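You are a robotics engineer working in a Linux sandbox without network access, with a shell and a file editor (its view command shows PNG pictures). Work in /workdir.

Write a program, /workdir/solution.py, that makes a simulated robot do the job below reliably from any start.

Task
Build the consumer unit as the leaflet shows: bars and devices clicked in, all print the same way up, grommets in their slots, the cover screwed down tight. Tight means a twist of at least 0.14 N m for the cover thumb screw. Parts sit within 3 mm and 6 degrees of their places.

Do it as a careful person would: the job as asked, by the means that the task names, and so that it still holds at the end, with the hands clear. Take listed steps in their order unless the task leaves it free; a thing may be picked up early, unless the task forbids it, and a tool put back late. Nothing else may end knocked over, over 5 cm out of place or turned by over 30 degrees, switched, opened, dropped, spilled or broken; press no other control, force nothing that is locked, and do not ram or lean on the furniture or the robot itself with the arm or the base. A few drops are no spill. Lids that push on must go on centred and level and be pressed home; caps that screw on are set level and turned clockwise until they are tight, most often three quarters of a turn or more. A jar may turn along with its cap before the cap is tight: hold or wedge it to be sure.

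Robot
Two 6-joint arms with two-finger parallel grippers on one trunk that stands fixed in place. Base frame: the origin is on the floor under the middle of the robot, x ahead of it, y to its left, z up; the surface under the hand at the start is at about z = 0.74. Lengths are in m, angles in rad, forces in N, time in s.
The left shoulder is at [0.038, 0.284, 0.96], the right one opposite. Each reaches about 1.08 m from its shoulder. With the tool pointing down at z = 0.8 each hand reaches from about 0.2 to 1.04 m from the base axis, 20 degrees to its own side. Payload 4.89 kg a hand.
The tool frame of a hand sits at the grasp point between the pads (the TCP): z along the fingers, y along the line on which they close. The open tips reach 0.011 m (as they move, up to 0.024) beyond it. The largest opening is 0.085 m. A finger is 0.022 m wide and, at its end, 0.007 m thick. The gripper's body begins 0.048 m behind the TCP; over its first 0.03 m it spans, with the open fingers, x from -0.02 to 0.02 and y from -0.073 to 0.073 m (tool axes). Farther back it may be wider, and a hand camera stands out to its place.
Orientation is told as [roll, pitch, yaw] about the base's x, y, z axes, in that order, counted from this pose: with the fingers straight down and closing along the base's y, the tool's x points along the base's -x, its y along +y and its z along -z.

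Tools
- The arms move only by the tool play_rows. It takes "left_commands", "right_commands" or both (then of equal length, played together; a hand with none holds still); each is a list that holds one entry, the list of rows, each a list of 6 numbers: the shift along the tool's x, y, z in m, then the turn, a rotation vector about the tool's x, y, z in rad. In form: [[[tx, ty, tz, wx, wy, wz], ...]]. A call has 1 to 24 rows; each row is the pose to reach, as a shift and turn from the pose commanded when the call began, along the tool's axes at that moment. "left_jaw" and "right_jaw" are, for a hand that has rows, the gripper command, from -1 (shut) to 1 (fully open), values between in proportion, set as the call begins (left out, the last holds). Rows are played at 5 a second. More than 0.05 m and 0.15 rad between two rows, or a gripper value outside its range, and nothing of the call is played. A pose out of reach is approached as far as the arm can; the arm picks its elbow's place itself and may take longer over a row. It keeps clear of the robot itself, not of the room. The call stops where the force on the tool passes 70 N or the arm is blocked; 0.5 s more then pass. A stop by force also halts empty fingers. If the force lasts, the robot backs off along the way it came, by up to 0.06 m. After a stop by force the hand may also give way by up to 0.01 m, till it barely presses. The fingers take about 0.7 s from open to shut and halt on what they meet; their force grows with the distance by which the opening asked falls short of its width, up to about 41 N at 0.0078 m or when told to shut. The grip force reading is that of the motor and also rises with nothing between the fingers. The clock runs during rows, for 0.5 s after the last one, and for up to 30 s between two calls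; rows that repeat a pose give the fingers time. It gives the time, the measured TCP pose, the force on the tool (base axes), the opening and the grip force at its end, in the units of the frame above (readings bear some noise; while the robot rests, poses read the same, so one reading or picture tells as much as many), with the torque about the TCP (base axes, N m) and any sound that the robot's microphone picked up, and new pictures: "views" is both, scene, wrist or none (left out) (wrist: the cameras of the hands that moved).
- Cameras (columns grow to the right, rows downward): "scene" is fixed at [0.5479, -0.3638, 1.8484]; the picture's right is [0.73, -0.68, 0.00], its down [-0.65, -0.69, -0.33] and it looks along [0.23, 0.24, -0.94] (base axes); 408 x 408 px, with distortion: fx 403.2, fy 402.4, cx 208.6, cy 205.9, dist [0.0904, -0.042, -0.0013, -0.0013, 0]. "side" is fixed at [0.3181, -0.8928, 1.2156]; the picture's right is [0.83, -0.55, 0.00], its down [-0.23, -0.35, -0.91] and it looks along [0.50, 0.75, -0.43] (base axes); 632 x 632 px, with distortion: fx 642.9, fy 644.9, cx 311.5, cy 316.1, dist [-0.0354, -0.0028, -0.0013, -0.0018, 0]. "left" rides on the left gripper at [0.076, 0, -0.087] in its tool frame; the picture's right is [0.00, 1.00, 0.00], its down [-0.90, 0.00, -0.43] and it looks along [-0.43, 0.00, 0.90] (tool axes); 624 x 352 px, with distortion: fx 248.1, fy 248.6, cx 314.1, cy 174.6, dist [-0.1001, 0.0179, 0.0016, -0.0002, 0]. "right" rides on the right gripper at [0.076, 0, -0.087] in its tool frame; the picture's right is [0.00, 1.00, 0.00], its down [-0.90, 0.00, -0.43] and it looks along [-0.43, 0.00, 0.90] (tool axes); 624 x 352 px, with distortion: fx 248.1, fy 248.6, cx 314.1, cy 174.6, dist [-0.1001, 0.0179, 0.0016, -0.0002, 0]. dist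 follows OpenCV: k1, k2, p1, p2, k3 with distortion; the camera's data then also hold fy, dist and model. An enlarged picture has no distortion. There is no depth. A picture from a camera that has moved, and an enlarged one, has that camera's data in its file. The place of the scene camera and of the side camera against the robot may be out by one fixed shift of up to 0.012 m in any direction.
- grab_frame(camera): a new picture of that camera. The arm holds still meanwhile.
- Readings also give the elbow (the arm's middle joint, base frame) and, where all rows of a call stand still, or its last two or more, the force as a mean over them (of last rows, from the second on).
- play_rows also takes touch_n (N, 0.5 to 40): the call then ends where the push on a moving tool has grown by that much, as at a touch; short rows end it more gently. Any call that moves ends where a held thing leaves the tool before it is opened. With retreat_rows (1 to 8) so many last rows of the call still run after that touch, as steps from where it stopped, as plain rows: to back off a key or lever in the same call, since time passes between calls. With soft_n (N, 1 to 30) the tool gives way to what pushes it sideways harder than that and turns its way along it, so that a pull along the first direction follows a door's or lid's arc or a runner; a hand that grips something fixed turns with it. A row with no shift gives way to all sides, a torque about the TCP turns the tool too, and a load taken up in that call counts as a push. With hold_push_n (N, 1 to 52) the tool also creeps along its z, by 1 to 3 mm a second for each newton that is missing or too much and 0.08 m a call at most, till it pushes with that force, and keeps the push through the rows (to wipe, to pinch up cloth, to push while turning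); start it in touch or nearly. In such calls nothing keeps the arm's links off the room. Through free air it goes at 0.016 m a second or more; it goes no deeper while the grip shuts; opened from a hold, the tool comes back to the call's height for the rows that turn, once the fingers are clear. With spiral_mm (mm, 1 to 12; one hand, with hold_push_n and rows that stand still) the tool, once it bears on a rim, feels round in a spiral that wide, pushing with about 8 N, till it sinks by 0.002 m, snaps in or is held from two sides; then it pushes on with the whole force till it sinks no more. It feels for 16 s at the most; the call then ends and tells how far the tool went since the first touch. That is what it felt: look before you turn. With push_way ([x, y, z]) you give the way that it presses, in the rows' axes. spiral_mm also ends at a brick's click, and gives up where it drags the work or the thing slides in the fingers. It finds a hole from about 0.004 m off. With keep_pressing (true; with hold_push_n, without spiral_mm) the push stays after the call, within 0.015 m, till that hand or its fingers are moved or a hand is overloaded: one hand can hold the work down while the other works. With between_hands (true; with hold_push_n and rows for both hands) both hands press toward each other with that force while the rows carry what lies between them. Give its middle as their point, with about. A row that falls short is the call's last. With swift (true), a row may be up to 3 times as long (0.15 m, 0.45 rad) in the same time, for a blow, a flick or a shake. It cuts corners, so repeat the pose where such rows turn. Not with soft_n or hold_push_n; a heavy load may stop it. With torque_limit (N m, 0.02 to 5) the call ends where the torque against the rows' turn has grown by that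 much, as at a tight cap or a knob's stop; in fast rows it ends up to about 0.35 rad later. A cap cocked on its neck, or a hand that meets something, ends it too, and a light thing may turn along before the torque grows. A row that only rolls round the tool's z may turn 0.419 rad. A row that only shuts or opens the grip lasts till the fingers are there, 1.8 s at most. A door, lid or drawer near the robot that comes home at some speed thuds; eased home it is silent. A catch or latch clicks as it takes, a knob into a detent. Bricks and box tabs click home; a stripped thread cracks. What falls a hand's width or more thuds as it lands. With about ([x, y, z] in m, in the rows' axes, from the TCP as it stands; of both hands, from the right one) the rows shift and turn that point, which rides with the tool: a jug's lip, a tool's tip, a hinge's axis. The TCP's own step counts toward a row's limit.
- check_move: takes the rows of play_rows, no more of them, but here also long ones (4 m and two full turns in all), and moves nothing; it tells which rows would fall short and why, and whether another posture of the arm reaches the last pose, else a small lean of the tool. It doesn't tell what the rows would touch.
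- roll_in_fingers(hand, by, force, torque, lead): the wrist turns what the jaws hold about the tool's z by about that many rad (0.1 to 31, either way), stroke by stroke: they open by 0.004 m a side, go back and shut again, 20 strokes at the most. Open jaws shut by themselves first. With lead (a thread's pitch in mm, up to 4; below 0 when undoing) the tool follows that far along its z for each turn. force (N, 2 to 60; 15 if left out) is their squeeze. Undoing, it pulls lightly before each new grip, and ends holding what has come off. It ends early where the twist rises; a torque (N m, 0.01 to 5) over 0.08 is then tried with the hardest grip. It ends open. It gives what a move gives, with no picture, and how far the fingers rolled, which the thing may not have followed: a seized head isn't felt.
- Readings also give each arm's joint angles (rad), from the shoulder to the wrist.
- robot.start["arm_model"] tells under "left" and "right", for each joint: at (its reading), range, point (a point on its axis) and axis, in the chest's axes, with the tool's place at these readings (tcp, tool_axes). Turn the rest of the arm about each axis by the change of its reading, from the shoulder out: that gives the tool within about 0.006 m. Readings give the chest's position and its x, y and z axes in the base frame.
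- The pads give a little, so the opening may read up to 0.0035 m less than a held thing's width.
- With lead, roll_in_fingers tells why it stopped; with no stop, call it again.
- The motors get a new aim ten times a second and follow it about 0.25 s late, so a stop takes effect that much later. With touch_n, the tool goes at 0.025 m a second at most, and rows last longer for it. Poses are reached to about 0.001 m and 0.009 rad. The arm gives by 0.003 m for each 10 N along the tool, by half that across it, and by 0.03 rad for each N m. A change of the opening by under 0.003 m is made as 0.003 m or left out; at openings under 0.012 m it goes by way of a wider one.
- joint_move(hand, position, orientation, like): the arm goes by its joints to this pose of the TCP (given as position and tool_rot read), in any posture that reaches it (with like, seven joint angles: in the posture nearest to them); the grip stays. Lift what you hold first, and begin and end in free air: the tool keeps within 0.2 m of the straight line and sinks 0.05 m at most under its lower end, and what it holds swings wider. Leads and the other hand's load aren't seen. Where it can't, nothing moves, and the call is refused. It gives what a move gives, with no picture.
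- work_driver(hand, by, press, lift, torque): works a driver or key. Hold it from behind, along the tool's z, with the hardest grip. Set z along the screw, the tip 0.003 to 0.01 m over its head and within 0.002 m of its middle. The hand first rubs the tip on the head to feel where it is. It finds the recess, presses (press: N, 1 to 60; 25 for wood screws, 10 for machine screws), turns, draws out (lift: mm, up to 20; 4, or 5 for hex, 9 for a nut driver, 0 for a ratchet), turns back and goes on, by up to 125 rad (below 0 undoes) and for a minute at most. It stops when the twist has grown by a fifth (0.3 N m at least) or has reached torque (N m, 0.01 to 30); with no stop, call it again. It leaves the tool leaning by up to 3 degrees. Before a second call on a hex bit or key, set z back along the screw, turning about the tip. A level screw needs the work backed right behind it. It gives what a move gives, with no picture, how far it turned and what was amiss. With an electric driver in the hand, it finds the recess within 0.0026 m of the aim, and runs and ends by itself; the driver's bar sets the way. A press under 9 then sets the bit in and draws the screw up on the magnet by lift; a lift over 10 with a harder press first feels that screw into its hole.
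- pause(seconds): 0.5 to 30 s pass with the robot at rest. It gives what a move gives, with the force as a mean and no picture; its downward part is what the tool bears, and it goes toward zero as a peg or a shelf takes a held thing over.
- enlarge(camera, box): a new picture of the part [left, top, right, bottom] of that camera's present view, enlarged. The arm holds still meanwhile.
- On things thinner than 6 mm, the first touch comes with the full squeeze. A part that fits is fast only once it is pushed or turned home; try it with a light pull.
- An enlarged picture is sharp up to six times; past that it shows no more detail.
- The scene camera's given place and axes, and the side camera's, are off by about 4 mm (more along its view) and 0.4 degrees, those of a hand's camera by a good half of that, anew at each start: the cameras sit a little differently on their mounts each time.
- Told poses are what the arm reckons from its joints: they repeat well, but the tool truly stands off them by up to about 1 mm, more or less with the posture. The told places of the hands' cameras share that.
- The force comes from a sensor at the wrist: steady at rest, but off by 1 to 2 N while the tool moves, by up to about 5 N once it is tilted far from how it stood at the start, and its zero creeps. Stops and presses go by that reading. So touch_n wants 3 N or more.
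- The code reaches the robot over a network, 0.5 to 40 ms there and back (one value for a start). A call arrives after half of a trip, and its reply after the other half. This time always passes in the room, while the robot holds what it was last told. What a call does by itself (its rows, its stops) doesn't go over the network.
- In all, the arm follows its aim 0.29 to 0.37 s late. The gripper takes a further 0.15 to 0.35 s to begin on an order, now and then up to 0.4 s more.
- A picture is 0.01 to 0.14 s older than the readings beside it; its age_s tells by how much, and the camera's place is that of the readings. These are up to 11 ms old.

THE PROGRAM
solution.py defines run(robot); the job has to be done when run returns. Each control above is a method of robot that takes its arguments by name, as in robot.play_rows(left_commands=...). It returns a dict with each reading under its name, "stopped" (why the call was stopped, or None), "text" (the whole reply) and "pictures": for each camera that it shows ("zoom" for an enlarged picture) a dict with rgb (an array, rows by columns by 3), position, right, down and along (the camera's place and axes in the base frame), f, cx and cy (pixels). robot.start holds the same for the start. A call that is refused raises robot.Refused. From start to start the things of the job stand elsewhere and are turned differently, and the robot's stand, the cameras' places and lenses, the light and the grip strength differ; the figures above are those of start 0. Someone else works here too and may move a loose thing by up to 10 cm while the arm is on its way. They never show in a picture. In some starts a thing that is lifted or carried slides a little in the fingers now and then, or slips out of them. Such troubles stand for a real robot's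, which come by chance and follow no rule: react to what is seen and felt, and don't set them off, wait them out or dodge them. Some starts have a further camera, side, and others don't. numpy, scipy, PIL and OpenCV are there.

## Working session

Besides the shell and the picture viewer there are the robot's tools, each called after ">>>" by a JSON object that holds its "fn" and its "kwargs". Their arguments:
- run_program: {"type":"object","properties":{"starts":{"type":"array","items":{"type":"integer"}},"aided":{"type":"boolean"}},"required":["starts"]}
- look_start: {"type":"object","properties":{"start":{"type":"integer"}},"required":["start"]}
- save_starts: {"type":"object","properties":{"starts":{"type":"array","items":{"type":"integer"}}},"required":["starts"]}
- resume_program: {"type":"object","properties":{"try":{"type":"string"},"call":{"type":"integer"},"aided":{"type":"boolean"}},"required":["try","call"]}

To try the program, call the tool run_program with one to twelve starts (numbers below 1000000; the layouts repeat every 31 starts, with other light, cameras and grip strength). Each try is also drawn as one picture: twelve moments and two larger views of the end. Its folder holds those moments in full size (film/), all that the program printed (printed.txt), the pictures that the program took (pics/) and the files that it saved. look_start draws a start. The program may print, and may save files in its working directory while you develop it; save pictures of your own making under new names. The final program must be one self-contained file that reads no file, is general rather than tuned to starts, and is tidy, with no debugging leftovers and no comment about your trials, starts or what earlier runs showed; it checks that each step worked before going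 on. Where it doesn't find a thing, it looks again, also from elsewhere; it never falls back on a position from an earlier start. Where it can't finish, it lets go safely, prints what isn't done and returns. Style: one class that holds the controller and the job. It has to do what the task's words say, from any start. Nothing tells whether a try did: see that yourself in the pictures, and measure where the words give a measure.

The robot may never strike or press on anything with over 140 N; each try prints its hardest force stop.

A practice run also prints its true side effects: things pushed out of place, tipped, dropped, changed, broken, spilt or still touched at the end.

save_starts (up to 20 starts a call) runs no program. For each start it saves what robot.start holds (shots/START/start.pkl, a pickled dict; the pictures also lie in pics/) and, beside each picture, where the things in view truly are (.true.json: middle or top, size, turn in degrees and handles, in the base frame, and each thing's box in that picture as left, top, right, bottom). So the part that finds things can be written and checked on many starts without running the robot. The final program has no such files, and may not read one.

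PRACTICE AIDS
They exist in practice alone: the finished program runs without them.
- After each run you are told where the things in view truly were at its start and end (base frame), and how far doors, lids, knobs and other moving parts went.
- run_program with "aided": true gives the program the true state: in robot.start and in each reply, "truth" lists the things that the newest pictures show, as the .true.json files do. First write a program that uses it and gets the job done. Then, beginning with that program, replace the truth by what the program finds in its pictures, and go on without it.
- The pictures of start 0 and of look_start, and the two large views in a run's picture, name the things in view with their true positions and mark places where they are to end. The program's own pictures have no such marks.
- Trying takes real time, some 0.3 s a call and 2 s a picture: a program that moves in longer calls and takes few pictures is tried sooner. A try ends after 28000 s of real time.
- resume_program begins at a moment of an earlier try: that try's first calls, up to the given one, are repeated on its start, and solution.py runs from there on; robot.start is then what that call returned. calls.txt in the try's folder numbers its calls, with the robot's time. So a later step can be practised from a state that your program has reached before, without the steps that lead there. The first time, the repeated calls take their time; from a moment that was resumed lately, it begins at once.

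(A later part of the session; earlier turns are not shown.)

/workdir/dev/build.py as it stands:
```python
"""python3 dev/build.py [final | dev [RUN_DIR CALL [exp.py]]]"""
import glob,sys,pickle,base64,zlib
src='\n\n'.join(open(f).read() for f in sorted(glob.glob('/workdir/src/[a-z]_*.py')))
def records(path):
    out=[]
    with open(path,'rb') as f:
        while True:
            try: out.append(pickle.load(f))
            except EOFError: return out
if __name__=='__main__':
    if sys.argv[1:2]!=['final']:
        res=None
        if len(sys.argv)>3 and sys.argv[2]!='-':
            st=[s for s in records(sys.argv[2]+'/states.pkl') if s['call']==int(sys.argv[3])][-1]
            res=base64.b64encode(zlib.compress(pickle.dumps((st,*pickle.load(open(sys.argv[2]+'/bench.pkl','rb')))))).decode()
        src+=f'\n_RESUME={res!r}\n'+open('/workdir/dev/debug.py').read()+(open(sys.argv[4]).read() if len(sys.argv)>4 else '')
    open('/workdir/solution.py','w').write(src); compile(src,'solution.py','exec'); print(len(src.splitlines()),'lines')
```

>>> {"fn": "run_program", "kwargs": {"starts": [172,175,157,158,160,162,164,166,167,168,169,170]}}

```text
start 172: the program ran to its end; ended at 1897 s after 862 calls; force stops 0; side effects: none; picture: runs/025_start172/film.png
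truly, at the start (base frame, m): consumer unit case middle [0.845, 0.085, 0.767], turned -83.0 degrees; cable entry grommet middle [0.642, 0.076, 0.754], turned 0.0 degrees; cable entry grommet middle [0.639, 0.334, 0.754], turned 87.0 degrees; cable entry grommet middle [0.689, 0.227, 0.754], turned -32.0 degrees; consumer unit cover middle [0.836, 0.424, 0.751], turned -130.0 degrees; main isolator middle [1.048, -0.307, 0.758], turned -154.0 degrees; residual current device middle [0.656, 0.001, 0.758], turned 65.0 degrees; red plug-on breaker middle [0.792, -0.143, 0.777], turned -110.0 degrees; yellow plug-on breaker middle [0.889, -0.247, 0.777], turned -101.0 degrees; blue plug-on breaker middle [0.895, -0.103, 0.777], turned -116.0 degrees; blue plug-on breaker middle [0.779, -0.34, 0.777], turned -66.0 degrees; green plug-on breaker middle [0.908, -0.332, 0.777], turned -69.0 degrees; green plug-on breaker middle [0.787, -0.278, 0.777], turned -90.0 degrees; grey way blank middle [0.671, -0.261, 0.749], turned 177.0 degrees; grey way blank middle [0.736, -0.452, 0.749], turned 70.0 degrees; blue neutral bar middle [0.699, -0.152, 0.747], turned 72.0 degrees
truly, at the end (base frame, m): consumer unit case middle [0.819, -0.002, 0.767], turned -83.0 degrees; cable entry grommet middle [0.732, -0.012, 0.78], turned -83.0 degrees; cable entry grommet middle [0.725, 0.048, 0.78], turned 97.0 degrees; cable entry grommet middle [0.738, -0.072, 0.78], turned -83.0 degrees; consumer unit cover middle [0.82, -0.002, 0.797], turned -83.0 degrees; main isolator middle [0.809, 0.087, 0.783], turned -83.0 degrees; residual current device middle [0.813, 0.052, 0.783], turned -83.0 degrees; red plug-on breaker middle [0.816, 0.025, 0.783], turned -83.0 degrees; yellow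 plug-on breaker middle [0.818, 0.007, 0.783], turned -83.0 degrees; blue plug-on breaker middle [0.822, -0.029, 0.783], turned -83.0 degrees; blue plug-on breaker middle [0.82, -0.011, 0.783], turned -83.0 degrees; green plug-on breaker middle [0.826, -0.065, 0.783], turned -83.0 degrees; green plug-on breaker middle [0.824, -0.047, 0.783], turned -83.0 degrees; grey way blank middle [0.831, -0.1, 0.779], turned -83.0 degrees; grey way blank middle [0.829, -0.083, 0.779], turned -83.0 degrees; blue neutral bar middle [0.875, 0.055, 0.775], turned -84.0 degrees
56 the blue bar is not where it was.
174 the green bar slipped in the fingers.
355 the isolator is not where it was.
540 the green breaker met something over its seat.
664 the blank slipped in the fingers.
seated 18 troubles 5 real 2103

start 175: the program ran to its end; ended at 1757 s after 737 calls; force stops 0; side effects: none; picture: runs/025_start175/film.png
truly, at the start (base frame, m): consumer unit case middle [0.856, 0.023, 0.767], turned -89.0 degrees; cable entry grommet middle [0.683, 0.272, 0.754], turned -136.0 degrees; cable entry grommet middle [0.818, 0.2, 0.754], turned -48.0 degrees; cable entry grommet middle [0.695, 0.505, 0.754], turned 180.0 degrees; consumer unit cover middle [0.938, 0.39, 0.751], turned -94.0 degrees; main isolator middle [1.074, -0.404, 0.758], turned -155.0 degrees; residual current device middle [0.716, 0.045, 0.758], turned 152.0 degrees; red plug-on breaker middle [0.868, -0.258, 0.777], turned -74.0 degrees; yellow plug-on breaker middle [0.863, -0.383, 0.777], turned -85.0 degrees; blue plug-on breaker middle [0.892, -0.146, 0.777], turned -99.0 degrees; blue plug-on breaker middle [0.778, -0.328, 0.777], turned -64.0 degrees; green plug-on breaker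 middle [0.892, -0.308, 0.777], turned -81.0 degrees; green plug-on breaker middle [0.706, -0.246, 0.777], turned -57.0 degrees; grey way blank middle [0.914, -0.198, 0.773], turned -100.0 degrees; grey way blank middle [0.916, -0.458, 0.749], turned 176.0 degrees; blue neutral bar middle [0.665, -0.376, 0.747], turned 119.0 degrees
truly, at the end (base frame, m): consumer unit case middle [0.82, 0.013, 0.767], turned -89.0 degrees; cable entry grommet middle [0.73, 0.072, 0.78], turned 91.0 degrees; cable entry grommet middle [0.732, -0.049, 0.78], turned -88.0 degrees; cable entry grommet middle [0.731, 0.011, 0.78], turned -89.0 degrees; consumer unit cover middle [0.82, 0.013, 0.797], turned -89.0 degrees; main isolator middle [0.818, 0.103, 0.783], turned -89.0 degrees; residual current device middle [0.819, 0.067, 0.783], turned -89.0 degrees; red plug-on breaker middle [0.819, 0.04, 0.783], turned -89.0 degrees; yellow plug-on breaker middle [0.819, 0.022, 0.783], turned -89.0 degrees; blue plug-on breaker middle [0.82, -0.014, 0.783], turned -89.0 degrees; blue plug-on breaker middle [0.82, 0.004, 0.783], turned -89.0 degrees; green plug-on breaker middle [0.821, -0.05, 0.783], turned -89.0 degrees; green plug-on breaker middle [0.82, -0.032, 0.783], turned -89.0 degrees; grey way blank middle [0.821, -0.068, 0.779], turned -89.0 degrees; grey way blank middle [0.821, -0.086, 0.779], turned -89.0 degrees; blue neutral bar middle [0.881, 0.064, 0.775], turned 91.0 degrees
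55 the blue bar is not where it was.
seated 18 troubles 1 real 1959

start 157: the program ran to its end; ended at 1512 s after 656 calls; force stops 0; side effects: none; picture: runs/025_start157/film.png
truly, at the start (base frame, m): consumer unit case middle [0.889, 0.117, 0.767], turned -92.0 degrees; cable entry grommet middle [0.713, 0.47, 0.754], turned -71.0 degrees; cable entry grommet middle [0.703, 0.102, 0.754], turned 68.0 degrees; cable entry grommet middle [0.73, 0.561, 0.754], turned -116.0 degrees; consumer unit cover middle [0.919, 0.465, 0.751], turned -75.0 degrees; main isolator middle [1.076, -0.333, 0.758], turned 13.0 degrees; residual current device middle [0.709, -0.003, 0.758], turned -160.0 degrees; red plug-on breaker middle [0.92, -0.112, 0.777], turned -81.0 degrees; yellow plug-on breaker middle [0.832, -0.276, 0.777], turned -102.0 degrees; blue plug-on breaker middle [0.852, -0.045, 0.777], turned -91.0 degrees; blue plug-on breaker middle [0.824, -0.195, 0.777], turned -90.0 degrees; green plug-on breaker middle [0.924, -0.224, 0.777], turned -97.0 degrees; green plug-on breaker middle [0.82, -0.135, 0.777], turned -90.0 degrees; grey way blank middle [0.71, -0.131, 0.749], turned 30.0 degrees; grey way blank middle [1.019, -0.229, 0.749], turned -32.0 degrees; blue neutral bar middle [0.731, -0.232, 0.747], turned -72.0 degrees
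truly, at the end (base frame, m): consumer unit case middle [0.82, 0.034, 0.767], turned -91.0 degrees; cable entry grommet middle [0.734, 0.097, 0.78], turned -91.0 degrees; cable entry grommet middle [0.73, -0.023, 0.78], turned -92.0 degrees; cable entry grommet middle [0.732, 0.037, 0.78], turned -91.0 degrees; consumer unit cover middle [0.821, 0.034, 0.797], turned -91.0 degrees; main isolator middle [0.823, 0.124, 0.783], turned -91.0 degrees; residual current device middle [0.822, 0.088, 0.783], turned -91.0 degrees; red plug-on breaker middle [0.821, 0.061, 0.783], turned -91.0 degrees; yellow plug-on breaker middle [0.821, 0.043, 0.783], turned -91.0 degrees; blue plug-on breaker middle [0.82, 0.025, 0.783], turned -91.0 degrees; blue plug-on breaker middle [0.82, 0.007, 0.783], turned -91.0 degrees; green plug-on breaker middle [0.819, -0.029, 0.783], turned -92.0 degrees; green plug-on breaker middle [0.819, -0.011, 0.783], turned -91.0 degrees; grey way blank middle [0.818, -0.047, 0.779], turned -92.0 degrees; grey way blank middle [0.818, -0.065, 0.779], turned -91.0 degrees; blue neutral bar middle [0.884, 0.082, 0.775], turned 89.0 degrees
575 the screw is not where it was.
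seated 18 troubles 1 real 1707

start 158: the program ran to its end; ended at 1551 s after 678 calls; force stops 0; side effects: none; picture: runs/025_start158/film.png
truly, at the start (base frame, m): consumer unit case middle [0.853, 0.14, 0.767], turned -93.0 degrees; cable entry grommet middle [0.694, 0.399, 0.754], turned 58.0 degrees; cable entry grommet middle [0.724, 0.25, 0.754], turned -14.0 degrees; cable entry grommet middle [0.632, 0.142, 0.754], turned 38.0 degrees; consumer unit cover middle [0.879, 0.456, 0.751], turned 10.0 degrees; main isolator middle [0.96, -0.325, 0.758], turned -7.0 degrees; residual current device middle [0.799, -0.352, 0.758], turned 152.0 degrees; red plug-on breaker middle [0.99, -0.159, 0.777], turned -110.0 degrees; yellow plug-on breaker middle [0.652, -0.208, 0.777], turned -74.0 degrees; blue plug-on breaker middle [0.798, -0.058, 0.777], turned -81.0 degrees; blue plug-on breaker middle [0.779, -0.233, 0.777], turned -99.0 degrees; green plug-on breaker middle [0.793, -0.179, 0.777], turned -83.0 degrees; green plug-on breaker middle [0.772, -0.127, 0.777], turned -87.0 degrees; grey way blank middle [0.94, -0.068, 0.773], turned -115.0 degrees; grey way blank middle [0.667, 0.006, 0.749], turned -167.0 degrees; blue neutral bar middle [0.624, -0.086, 0.747], turned 88.0 degrees
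truly, at the end (base frame, m): consumer unit case middle [0.805, 0.159, 0.767], turned -93.0 degrees; cable entry grommet middle [0.72, 0.224, 0.78], turned 87.0 degrees; cable entry grommet middle [0.713, 0.104, 0.78], turned -93.0 degrees; cable entry grommet middle [0.717, 0.164, 0.78], turned 87.0 degrees; consumer unit cover middle [0.804, 0.159, 0.797], turned -93.0 degrees; main isolator middle [0.809, 0.249, 0.783], turned -93.0 degrees; residual current device middle [0.807, 0.213, 0.783], turned -93.0 degrees; red plug-on breaker middle [0.806, 0.186, 0.783], turned -93.0 degrees; yellow plug-on breaker middle [0.805, 0.168, 0.783], turned -93.0 degrees; blue plug-on breaker middle [0.804, 0.15, 0.783], turned -93.0 degrees; blue plug-on breaker middle [0.803, 0.132, 0.783], turned -93.0 degrees; green plug-on breaker middle [0.801, 0.096, 0.783], turned -93.0 degrees; green plug-on breaker middle [0.802, 0.114, 0.783], turned -93.0 degrees; grey way blank middle [0.8, 0.078, 0.779], turned -93.0 degrees; grey way blank middle [0.8, 0.06, 0.779], turned -93.0 degrees; blue neutral bar middle [0.869, 0.206, 0.775], turned -93.0 degrees
32 a red breaker is not found.
266 the RCD is not where it was.
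seated 18 troubles 2 real 1816

start 160: the program ran to its end; ended at 1491 s after 655 calls; force stops 0; side effects: none; picture: runs/025_start160/film.png
truly, at the start (base frame, m): consumer unit case middle [0.855, 0.092, 0.767], turned -84.0 degrees; cable entry grommet middle [0.644, 0.516, 0.754], turned 178.0 degrees; cable entry grommet middle [0.701, 0.096, 0.754], turned -102.0 degrees; cable entry grommet middle [0.738, 0.273, 0.754], turned -40.0 degrees; consumer unit cover middle [0.87, 0.484, 0.751], turned 95.0 degrees; main isolator middle [0.993, -0.3, 0.758], turned -96.0 degrees; residual current device middle [0.734, -0.006, 0.758], turned 3.0 degrees; red plug-on breaker middle [0.885, -0.207, 0.777], turned -75.0 degrees; yellow plug-on breaker middle [0.829, -0.317, 0.777], turned -122.0 degrees; blue plug-on breaker middle [0.852, -0.098, 0.777], turned -73.0 degrees; blue plug-on breaker middle [0.766, -0.238, 0.777], turned -70.0 degrees; green plug-on breaker middle [0.878, -0.253, 0.777], turned -93.0 degrees; green plug-on breaker middle [0.767, -0.177, 0.777], turned -97.0 degrees; grey way blank middle [0.974, -0.165, 0.749], turned 84.0 degrees; grey way blank middle [0.624, -0.255, 0.749], turned -156.0 degrees; blue neutral bar middle [0.687, -0.115, 0.747], turned 41.0 degrees
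truly, at the end (base frame, m): consumer unit case middle [0.809, 0.027, 0.767], turned -83.0 degrees; cable entry grommet middle [0.713, 0.076, 0.78], turned 97.0 degrees; cable entry grommet middle [0.728, -0.043, 0.78], turned 97.0 degrees; cable entry grommet middle [0.72, 0.016, 0.78], turned -83.0 degrees; consumer unit cover middle [0.809, 0.026, 0.797], turned -83.0 degrees; main isolator middle [0.798, 0.116, 0.783], turned -83.0 degrees; residual current device middle [0.802, 0.08, 0.783], turned -83.0 degrees; red plug-on breaker middle [0.805, 0.054, 0.783], turned -83.0 degrees; yellow plug-on breaker middle [0.808, 0.036, 0.783], turned -83.0 degrees; blue plug-on breaker middle [0.81, 0.018, 0.783], turned -83.0 degrees; blue plug-on breaker middle [0.812, 0.0, 0.783], turned -83.0 degrees; green plug-on breaker middle [0.816, -0.036, 0.783], turned -83.0 degrees; green plug-on breaker middle [0.814, -0.018, 0.783], turned -83.0 degrees; grey way blank middle [0.821, -0.071, 0.779], turned -83.0 degrees; grey way blank middle [0.819, -0.054, 0.779], turned -83.0 degrees; blue neutral bar middle [0.864, 0.084, 0.775], turned 97.0 degrees
587 the screw slipped in the fingers.
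seated 18 troubles 1 real 1724

start 162: the program ran to its end; ended at 1545 s after 664 calls; force stops 0; side effects: none; picture: runs/025_start162/film.png
truly, at the start (base frame, m): consumer unit case middle [0.861, -0.006, 0.767], turned -87.0 degrees; cable entry grommet middle [0.658, 0.192, 0.754], turned -138.0 degrees; cable entry grommet middle [0.637, -0.178, 0.754], turned 45.0 degrees; cable entry grommet middle [0.671, 0.262, 0.754], turned 110.0 degrees; consumer unit cover middle [0.865, 0.325, 0.751], turned -96.0 degrees; main isolator middle [0.998, -0.483, 0.758], turned -120.0 degrees; residual current device middle [0.611, -0.286, 0.758], turned 24.0 degrees; red plug-on breaker middle [0.872, -0.279, 0.777], turned -85.0 degrees; yellow plug-on breaker middle [0.838, -0.451, 0.777], turned -111.0 degrees; blue plug-on breaker middle [0.932, -0.191, 0.777], turned -110.0 degrees; blue plug-on breaker middle [0.745, -0.345, 0.777], turned -73.0 degrees; green plug-on breaker middle [0.852, -0.354, 0.777], turned -79.0 degrees; green plug-on breaker middle [0.766, -0.291, 0.777], turned -89.0 degrees; grey way blank middle [0.664, -0.509, 0.749], turned 31.0 degrees; grey way blank middle [0.726, -0.204, 0.749], turned 85.0 degrees; blue neutral bar middle [0.623, 0.082, 0.747], turned -68.0 degrees
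truly, at the end (base frame, m): consumer unit case middle [0.833, -0.022, 0.767], turned -88.0 degrees; cable entry grommet middle [0.746, -0.085, 0.78], turned 92.0 degrees; cable entry grommet middle [0.745, -0.025, 0.78], turned 92.0 degrees; cable entry grommet middle [0.742, 0.035, 0.78], turned 92.0 degrees; consumer unit cover middle [0.833, -0.023, 0.797], turned -88.0 degrees; main isolator middle [0.83, 0.068, 0.783], turned -88.0 degrees; residual current device middle [0.831, 0.032, 0.783], turned -88.0 degrees; red plug-on breaker middle [0.832, 0.005, 0.783], turned -88.0 degrees; yellow plug-on breaker middle [0.832, -0.013, 0.783], turned -88.0 degrees; blue plug-on breaker middle [0.834, -0.049, 0.783], turned -88.0 degrees; blue plug-on breaker middle [0.833, -0.031, 0.783], turned -88.0 degrees; green plug-on breaker middle [0.835, -0.085, 0.783], turned -88.0 degrees; green plug-on breaker middle [0.834, -0.067, 0.783], turned -88.0 degrees; grey way blank middle [0.835, -0.103, 0.779], turned -88.0 degrees; grey way blank middle [0.836, -0.121, 0.779], turned -88.0 degrees; blue neutral bar middle [0.893, 0.03, 0.775], turned 92.0 degrees
255 the RCD is not where it was.
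seated 18 troubles 1 real 1762

start 164: the program ran to its end; ended at 1601 s after 690 calls; force stops 0; side effects: none; picture: runs/025_start164/film.png
truly, at the start (base frame, m): consumer unit case middle [0.847, -0.025, 0.767], turned -81.0 degrees; cable entry grommet middle [0.687, 0.302, 0.754], turned -25.0 degrees; cable entry grommet middle [0.637, 0.415, 0.754], turned 5.0 degrees; cable entry grommet middle [0.612, 0.026, 0.754], turned -51.0 degrees; consumer unit cover middle [0.898, 0.341, 0.751], turned 89.0 degrees; main isolator middle [1.013, -0.38, 0.758], turned -72.0 degrees; residual current device middle [0.664, -0.372, 0.758], turned -12.0 degrees; red plug-on breaker middle [0.888, -0.364, 0.777], turned -95.0 degrees; yellow plug-on breaker middle [0.768, -0.437, 0.777], turned -109.0 degrees; blue plug-on breaker middle [0.847, -0.219, 0.777], turned -69.0 degrees; blue plug-on breaker middle [0.773, -0.37, 0.777], turned -86.0 degrees; green plug-on breaker middle [0.867, -0.438, 0.777], turned -72.0 degrees; green plug-on breaker middle [0.773, -0.323, 0.777], turned -95.0 degrees; grey way blank middle [0.885, -0.279, 0.773], turned -90.0 degrees; grey way blank middle [0.952, -0.555, 0.749], turned 153.0 degrees; blue neutral bar middle [0.625, -0.111, 0.747], turned 155.0 degrees
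truly, at the end (base frame, m): consumer unit case middle [0.819, -0.026, 0.767], turned -82.0 degrees; cable entry grommet middle [0.74, -0.098, 0.78], turned -82.0 degrees; cable entry grommet middle [0.722, 0.02, 0.78], turned -82.0 degrees; cable entry grommet middle [0.731, -0.039, 0.78], turned -82.0 degrees; consumer unit cover middle [0.819, -0.026, 0.797], turned -81.0 degrees; main isolator middle [0.805, 0.063, 0.783], turned -82.0 degrees; residual current device middle [0.811, 0.028, 0.783], turned -82.0 degrees; red plug-on breaker middle [0.815, 0.001, 0.783], turned -82.0 degrees; yellow plug-on breaker middle [0.817, -0.017, 0.783], turned -82.0 degrees; blue plug-on breaker middle [0.823, -0.053, 0.783], turned -82.0 degrees; blue plug-on breaker middle [0.82, -0.035, 0.783], turned -82.0 degrees; green plug-on breaker middle [0.828, -0.088, 0.783], turned -81.0 degrees; green plug-on breaker middle [0.825, -0.07, 0.783], turned -82.0 degrees; grey way blank middle [0.831, -0.106, 0.779], turned -82.0 degrees; grey way blank middle [0.833, -0.124, 0.779], turned -82.0 degrees; blue neutral bar middle [0.873, 0.033, 0.775], turned 98.0 degrees
103 the green bar slipped in the fingers.
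255 the isolator is not where it was.
seated 18 troubles 2 real 1781

start 166: the program ran to its end; ended at 1660 s after 714 calls; force stops 0; side effects: none; picture: runs/025_start166/film.png
truly, at the start (base frame, m): consumer unit case middle [0.852, 0.053, 0.767], turned -94.0 degrees; cable entry grommet middle [0.693, 0.245, 0.754], turned -18.0 degrees; cable entry grommet middle [0.61, 0.223, 0.754], turned -2.0 degrees; cable entry grommet middle [0.627, 0.11, 0.754], turned 82.0 degrees; consumer unit cover middle [0.835, 0.391, 0.751], turned -91.0 degrees; main isolator middle [1.034, -0.301, 0.758], turned -70.0 degrees; residual current device middle [0.676, -0.41, 0.758], turned 157.0 degrees; red plug-on breaker middle [0.911, -0.226, 0.777], turned -75.0 degrees; yellow plug-on breaker middle [0.834, -0.346, 0.777], turned -88.0 degrees; blue plug-on breaker middle [0.883, -0.151, 0.777], turned -58.0 degrees; blue plug-on breaker middle [0.725, -0.288, 0.777], turned -64.0 degrees; green plug-on breaker middle [0.861, -0.301, 0.777], turned -75.0 degrees; green plug-on breaker middle [0.774, -0.238, 0.777], turned -89.0 degrees; grey way blank middle [0.617, -0.293, 0.749], turned 163.0 degrees; grey way blank middle [0.686, -0.027, 0.749], turned 60.0 degrees; blue neutral bar middle [0.818, -0.411, 0.747], turned 20.0 degrees
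truly, at the end (base frame, m): consumer unit case middle [0.826, 0.034, 0.767], turned -94.0 degrees; cable entry grommet middle [0.733, -0.019, 0.78], turned -94.0 degrees; cable entry grommet middle [0.742, 0.1, 0.78], turned -94.0 degrees; cable entry grommet middle [0.738, 0.04, 0.78], turned -94.0 degrees; consumer unit cover middle [0.826, 0.034, 0.797], turned -94.0 degrees; main isolator middle [0.832, 0.124, 0.783], turned -94.0 degrees; residual current device middle [0.83, 0.088, 0.783], turned -94.0 degrees; red plug-on breaker middle [0.828, 0.061, 0.783], turned -94.0 degrees; yellow plug-on breaker middle [0.827, 0.043, 0.783], turned -94.0 degrees; blue plug-on breaker middle [0.824, 0.007, 0.783], turned -94.0 degrees; blue plug-on breaker middle [0.825, 0.025, 0.783], turned -94.0 degrees; green plug-on breaker middle [0.821, -0.029, 0.783], turned -94.0 degrees; green plug-on breaker middle [0.823, -0.011, 0.783], turned -94.0 degrees; grey way blank middle [0.819, -0.065, 0.779], turned -93.0 degrees; grey way blank middle [0.82, -0.047, 0.779], turned -94.0 degrees; blue neutral bar middle [0.891, 0.079, 0.775], turned 87.0 degrees
55 the blue bar is not where it was.
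274 the isolator is not where it was.
365 the red breaker slipped in the fingers.
seated 18 troubles 3 real 1887

start 167: the program ran to its end; ended at 1804 s after 840 calls; force stops 0; side effects: none; picture: runs/025_start167/film.png
truly, at the start (base frame, m): consumer unit case middle [0.846, 0.016, 0.767], turned -87.0 degrees; cable entry grommet middle [0.676, 0.507, 0.754], turned -173.0 degrees; cable entry grommet middle [0.637, 0.197, 0.754], turned 69.0 degrees; cable entry grommet middle [0.646, 0.066, 0.754], turned 177.0 degrees; consumer unit cover middle [0.824, 0.315, 0.751], turned -92.0 degrees; main isolator middle [1.017, -0.39, 0.758], turned 27.0 degrees; residual current device middle [0.677, -0.42, 0.758], turned 170.0 degrees; red plug-on breaker middle [0.968, -0.248, 0.777], turned -104.0 degrees; yellow plug-on breaker middle [0.718, -0.334, 0.777], turned -98.0 degrees; blue plug-on breaker middle [0.827, -0.169, 0.777], turned -68.0 degrees; blue plug-on breaker middle [0.717, -0.283, 0.777], turned -85.0 degrees; green plug-on breaker middle [1.01, -0.306, 0.777], turned -99.0 degrees; green plug-on breaker middle [0.85, -0.296, 0.777], turned -122.0 degrees; grey way blank middle [0.588, -0.23, 0.749], turned 174.0 degrees; grey way blank middle [0.794, -0.429, 0.749], turned -70.0 degrees; blue neutral bar middle [0.693, -0.149, 0.747], turned 65.0 degrees
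truly, at the end (base frame, m): consumer unit case middle [0.818, 0.007, 0.767], turned -87.0 degrees; cable entry grommet middle [0.727, 0.063, 0.78], turned -87.0 degrees; cable entry grommet middle [0.734, -0.057, 0.78], turned -87.0 degrees; cable entry grommet middle [0.73, 0.003, 0.78], turned 93.0 degrees; consumer unit cover middle [0.819, 0.007, 0.797], turned -87.0 degrees; main isolator middle [0.814, 0.097, 0.783], turned -87.0 degrees; residual current device middle [0.815, 0.061, 0.783], turned -87.0 degrees; red plug-on breaker middle [0.817, 0.034, 0.783], turned -87.0 degrees; yellow plug-on breaker middle [0.818, 0.016, 0.783], turned -87.0 degrees; blue plug-on breaker middle [0.82, -0.02, 0.783], turned -87.0 degrees; blue plug-on breaker middle [0.819, -0.002, 0.783], turned -87.0 degrees; green plug-on breaker middle [0.822, -0.056, 0.783], turned -87.0 degrees; green plug-on breaker middle [0.821, -0.038, 0.783], turned -87.0 degrees; grey way blank middle [0.823, -0.092, 0.779], turned -87.0 degrees; grey way blank middle [0.822, -0.074, 0.779], turned -87.0 degrees; blue neutral bar middle [0.878, 0.06, 0.775], turned -87.0 degrees
62 the blue bar slipped in the fingers.
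132 the blue bar slipped in the fingers.
255 the green bar slipped in the fingers.
seated 18 troubles 3 real 2004

start 168: the program ran to its end; ended at 1681 s after 683 calls; force stops 0; side effects: none; picture: runs/025_start168/film.png
truly, at the start (base frame, m): consumer unit case middle [0.855, 0.029, 0.767], turned 83.0 degrees; cable entry grommet middle [0.696, 0.448, 0.754], turned 74.0 degrees; cable entry grommet middle [0.633, 0.22, 0.754], turned 161.0 degrees; cable entry grommet middle [0.703, 0.01, 0.754], turned -163.0 degrees; consumer unit cover middle [0.856, 0.358, 0.751], turned -93.0 degrees; main isolator middle [0.677, -0.417, 0.758], turned -13.0 degrees; residual current device middle [1.012, -0.338, 0.758], turned 5.0 degrees; red plug-on breaker middle [0.935, -0.247, 0.777], turned -78.0 degrees; yellow plug-on breaker middle [0.873, -0.341, 0.777], turned -92.0 degrees; blue plug-on breaker middle [0.763, -0.17, 0.777], turned -99.0 degrees; blue plug-on breaker middle [0.689, -0.312, 0.777], turned -55.0 degrees; green plug-on breaker middle [0.82, -0.293, 0.777], turned -100.0 degrees; green plug-on breaker middle [0.659, -0.224, 0.777], turned -55.0 degrees; grey way blank middle [0.807, -0.421, 0.749], turned -153.0 degrees; grey way blank middle [0.98, -0.497, 0.749], turned 110.0 degrees; blue neutral bar middle [0.693, -0.115, 0.747], turned 6.0 degrees
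truly, at the end (base frame, m): consumer unit case middle [0.837, 0.029, 0.767], turned 83.0 degrees; cable entry grommet middle [0.925, 0.019, 0.78], turned 83.0 degrees; cable entry grommet middle [0.918, -0.041, 0.78], turned -97.0 degrees; cable entry grommet middle [0.932, 0.078, 0.78], turned -96.0 degrees; consumer unit cover middle [0.837, 0.029, 0.797], turned 83.0 degrees; main isolator middle [0.826, -0.06, 0.783], turned 83.0 degrees; residual current device middle [0.83, -0.024, 0.783], turned 83.0 degrees; red plug-on breaker middle [0.833, 0.002, 0.783], turned 83.0 degrees; yellow plug-on breaker middle [0.836, 0.02, 0.783], turned 83.0 degrees; blue plug-on breaker middle [0.84, 0.056, 0.783], turned 83.0 degrees; blue plug-on breaker middle [0.838, 0.038, 0.783], turned 83.0 degrees; green plug-on breaker middle [0.845, 0.092, 0.783], turned 83.0 degrees; green plug-on breaker middle [0.842, 0.074, 0.783], turned 83.0 degrees; grey way blank middle [0.847, 0.11, 0.779], turned -97.0 degrees; grey way blank middle [0.849, 0.127, 0.779], turned 83.0 degrees; blue neutral bar middle [0.769, -0.013, 0.775], turned -97.0 degrees
seated 18 troubles 0 real 1896

start 169: the program ran to its end; ended at 1430 s after 610 calls; force stops 0; side effects: none; picture: runs/025_start169/film.png
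truly, at the start (base frame, m): consumer unit case middle [0.85, 0.08, 0.767], turned -90.0 degrees; cable entry grommet middle [0.631, 0.261, 0.754], turned -67.0 degrees; cable entry grommet middle [0.632, 0.191, 0.754], turned -145.0 degrees; cable entry grommet middle [0.695, 0.31, 0.754], turned 166.0 degrees; consumer unit cover middle [0.925, 0.399, 0.751], turned 159.0 degrees; main isolator middle [0.94, -0.357, 0.758], turned -34.0 degrees; residual current device middle [0.679, 0.044, 0.758], turned -152.0 degrees; red plug-on breaker middle [0.923, -0.205, 0.777], turned -83.0 degrees; yellow plug-on breaker middle [0.756, -0.304, 0.777], turned -98.0 degrees; blue plug-on breaker middle [0.819, -0.126, 0.777], turned -78.0 degrees; blue plug-on breaker middle [0.78, -0.254, 0.777], turned -89.0 degrees; green plug-on breaker middle [0.947, -0.265, 0.777], turned -83.0 degrees; green plug-on breaker middle [0.79, -0.209, 0.777], turned -106.0 degrees; grey way blank middle [0.809, -0.441, 0.749], turned -60.0 degrees; grey way blank middle [0.681, -0.207, 0.749], turned -17.0 degrees; blue neutral bar middle [0.7, -0.062, 0.747], turned 114.0 degrees
truly, at the end (base frame, m): consumer unit case middle [0.804, 0.063, 0.767], turned -90.0 degrees; cable entry grommet middle [0.715, 0.124, 0.78], turned -91.0 degrees; cable entry grommet middle [0.716, 0.064, 0.78], turned -90.0 degrees; cable entry grommet middle [0.715, 0.004, 0.78], turned 89.0 degrees; consumer unit cover middle [0.804, 0.063, 0.797], turned -90.0 degrees; main isolator middle [0.804, 0.153, 0.783], turned -90.0 degrees; residual current device middle [0.804, 0.117, 0.783], turned -90.0 degrees; red plug-on breaker middle [0.804, 0.09, 0.783], turned -90.0 degrees; yellow plug-on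 breaker middle [0.804, 0.072, 0.783], turned -90.0 degrees; blue plug-on breaker middle [0.804, 0.036, 0.783], turned -90.0 degrees; blue plug-on breaker middle [0.804, 0.054, 0.783], turned -90.0 degrees; green plug-on breaker middle [0.803, 0.0, 0.783], turned -91.0 degrees; green plug-on breaker middle [0.803, 0.018, 0.783], turned -90.0 degrees; grey way blank middle [0.803, -0.018, 0.779], turned -90.0 degrees; grey way blank middle [0.803, -0.036, 0.779], turned -90.0 degrees; blue neutral bar middle [0.866, 0.113, 0.775], turned -90.0 degrees
seated 18 troubles 0 real 1658

start 170: the program ran to its end; ended at 1840 s after 844 calls; force stops 0; side effects: none; picture: runs/025_start170/film.png
truly, at the start (base frame, m): consumer unit case middle [0.863, 0.15, 0.767], turned -84.0 degrees; cable entry grommet middle [0.837, 0.572, 0.754], turned -117.0 degrees; cable entry grommet middle [0.733, 0.205, 0.754], turned -89.0 degrees; cable entry grommet middle [0.622, 0.313, 0.754], turned -58.0 degrees; consumer unit cover middle [0.861, 0.404, 0.751], turned -1.0 degrees; main isolator middle [1.045, -0.232, 0.758], turned 100.0 degrees; residual current device middle [0.663, -0.159, 0.758], turned -68.0 degrees; red plug-on breaker middle [0.919, -0.091, 0.777], turned -80.0 degrees; yellow plug-on breaker middle [0.844, -0.291, 0.777], turned -83.0 degrees; blue plug-on breaker middle [0.79, -0.066, 0.777], turned -79.0 degrees; blue plug-on breaker middle [0.796, -0.246, 0.777], turned -96.0 degrees; green plug-on breaker middle [0.87, -0.149, 0.777], turned -111.0 degrees; green plug-on breaker middle [0.773, -0.147, 0.777], turned -94.0 degrees; grey way blank middle [0.688, -0.041, 0.749], turned -101.0 degrees; grey way blank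 middle [0.767, -0.387, 0.749], turned -45.0 degrees; blue neutral bar middle [0.688, -0.283, 0.747], turned 173.0 degrees
truly, at the end (base frame, m): consumer unit case middle [0.802, 0.033, 0.767], turned -84.0 degrees; cable entry grommet middle [0.708, 0.084, 0.78], turned 96.0 degrees; cable entry grommet middle [0.72, -0.035, 0.78], turned -84.0 degrees; cable entry grommet middle [0.714, 0.024, 0.78], turned -84.0 degrees; consumer unit cover middle [0.803, 0.032, 0.797], turned -84.0 degrees; main isolator middle [0.793, 0.122, 0.783], turned -84.0 degrees; residual current device middle [0.797, 0.086, 0.783], turned -84.0 degrees; red plug-on breaker middle [0.8, 0.06, 0.783], turned -85.0 degrees; yellow plug-on breaker middle [0.802, 0.042, 0.783], turned -84.0 degrees; blue plug-on breaker middle [0.805, 0.006, 0.783], turned -84.0 degrees; blue plug-on breaker middle [0.803, 0.024, 0.783], turned -84.0 degrees; green plug-on breaker middle [0.809, -0.03, 0.783], turned -84.0 degrees; green plug-on breaker middle [0.807, -0.012, 0.783], turned -84.0 degrees; grey way blank middle [0.812, -0.066, 0.779], turned -84.0 degrees; grey way blank middle [0.81, -0.048, 0.779], turned -84.0 degrees; blue neutral bar middle [0.859, 0.089, 0.775], turned -84.0 degrees
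162 the grommet slipped in the fingers.
435 the blue breaker slipped in the fingers.
504 the blue breaker slipped in the fingers.
seated 18 troubles 3 real 2033
```

```bash
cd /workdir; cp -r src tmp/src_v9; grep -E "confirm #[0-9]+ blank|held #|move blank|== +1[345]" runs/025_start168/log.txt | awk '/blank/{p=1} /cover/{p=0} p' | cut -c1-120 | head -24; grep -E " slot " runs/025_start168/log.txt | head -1
```

```text
 463    937 ==  13 blank real 1165
 463    937 move blank right w 45 tilt -30 > 60 cost 11.1  from [777.4 -436.1 748.7] tip [-0.8 0.0 58.0]
 466    953  confirm #100 blank 0.78 
 469    958  confirm #101 blank 0.71 
 476    972  held #102 0.67 [-1.4 0.2 -0.3][-0.1 -0.3 0.1]
 481    980 ==  13 blank real 1201
 481    980 move blank left w 45 tilt 0 > 0 cost 2.6 final from [687.0 24.0 740.0] tip [-6.0 0.0 48.0]
 484    992  confirm #103 blank 0.71 
 487    997  confirm #104 blank 0.69 
 493   1008  held #105 0.57 [0.5 0.2 -0.7][0.0 -0.2 -0.1]
 496   1013  held #106 0.64 [0.0 0.6 -0.2][0.0 -0.0 0.0]
 505   1027 ==  14 blank real 1248
 505   1027 move blank right w 46 tilt 0 > 0 cost 11.4  from [969.2 -466.5 748.8] tip [-5.0 37.0 23.0]
 508   1040  confirm #108 blank 0.9 
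 511   1046  confirm #109 blank 0.89 
 519   1066  held #110 0.93 [-0.9 -0.0 -0.2][-0.4 -0.1 0.0]
 525   1076 ==  14 blank real 1282
 525   1076 move blank left w 45 tilt 60 > -30 cost 6.2 final from [688.0 -81.7 748.7] tip [-4.5 0.0 49.2]
 528   1086  confirm #111 blank 0.91 [-0.0 -1.3 1.2][-0.1 0.0 0.0]
 531   1091  confirm #112 blank 0.91 
 538   1105  held #113 0.5 [0.4 0.3 -0.2][-0.1 -0.3 0.1]
 541   1110  held #114 0.4 [0.5 -0.3 -5.7][-0.0 -0.1 -0.0]
 552   1130  slot #116 0.78 87
```

```bash
cd /workdir && python3 dev/show.py 025_start168 103 104 108 111 116 -raw; ls runs/025_start168; awk 'length>120' src/*.py | head
```

```text
bench.pkl
calls.txt
film
film.png
log.txt
looks.pkl
pics
printed.txt
solution.py
states.pkl
```

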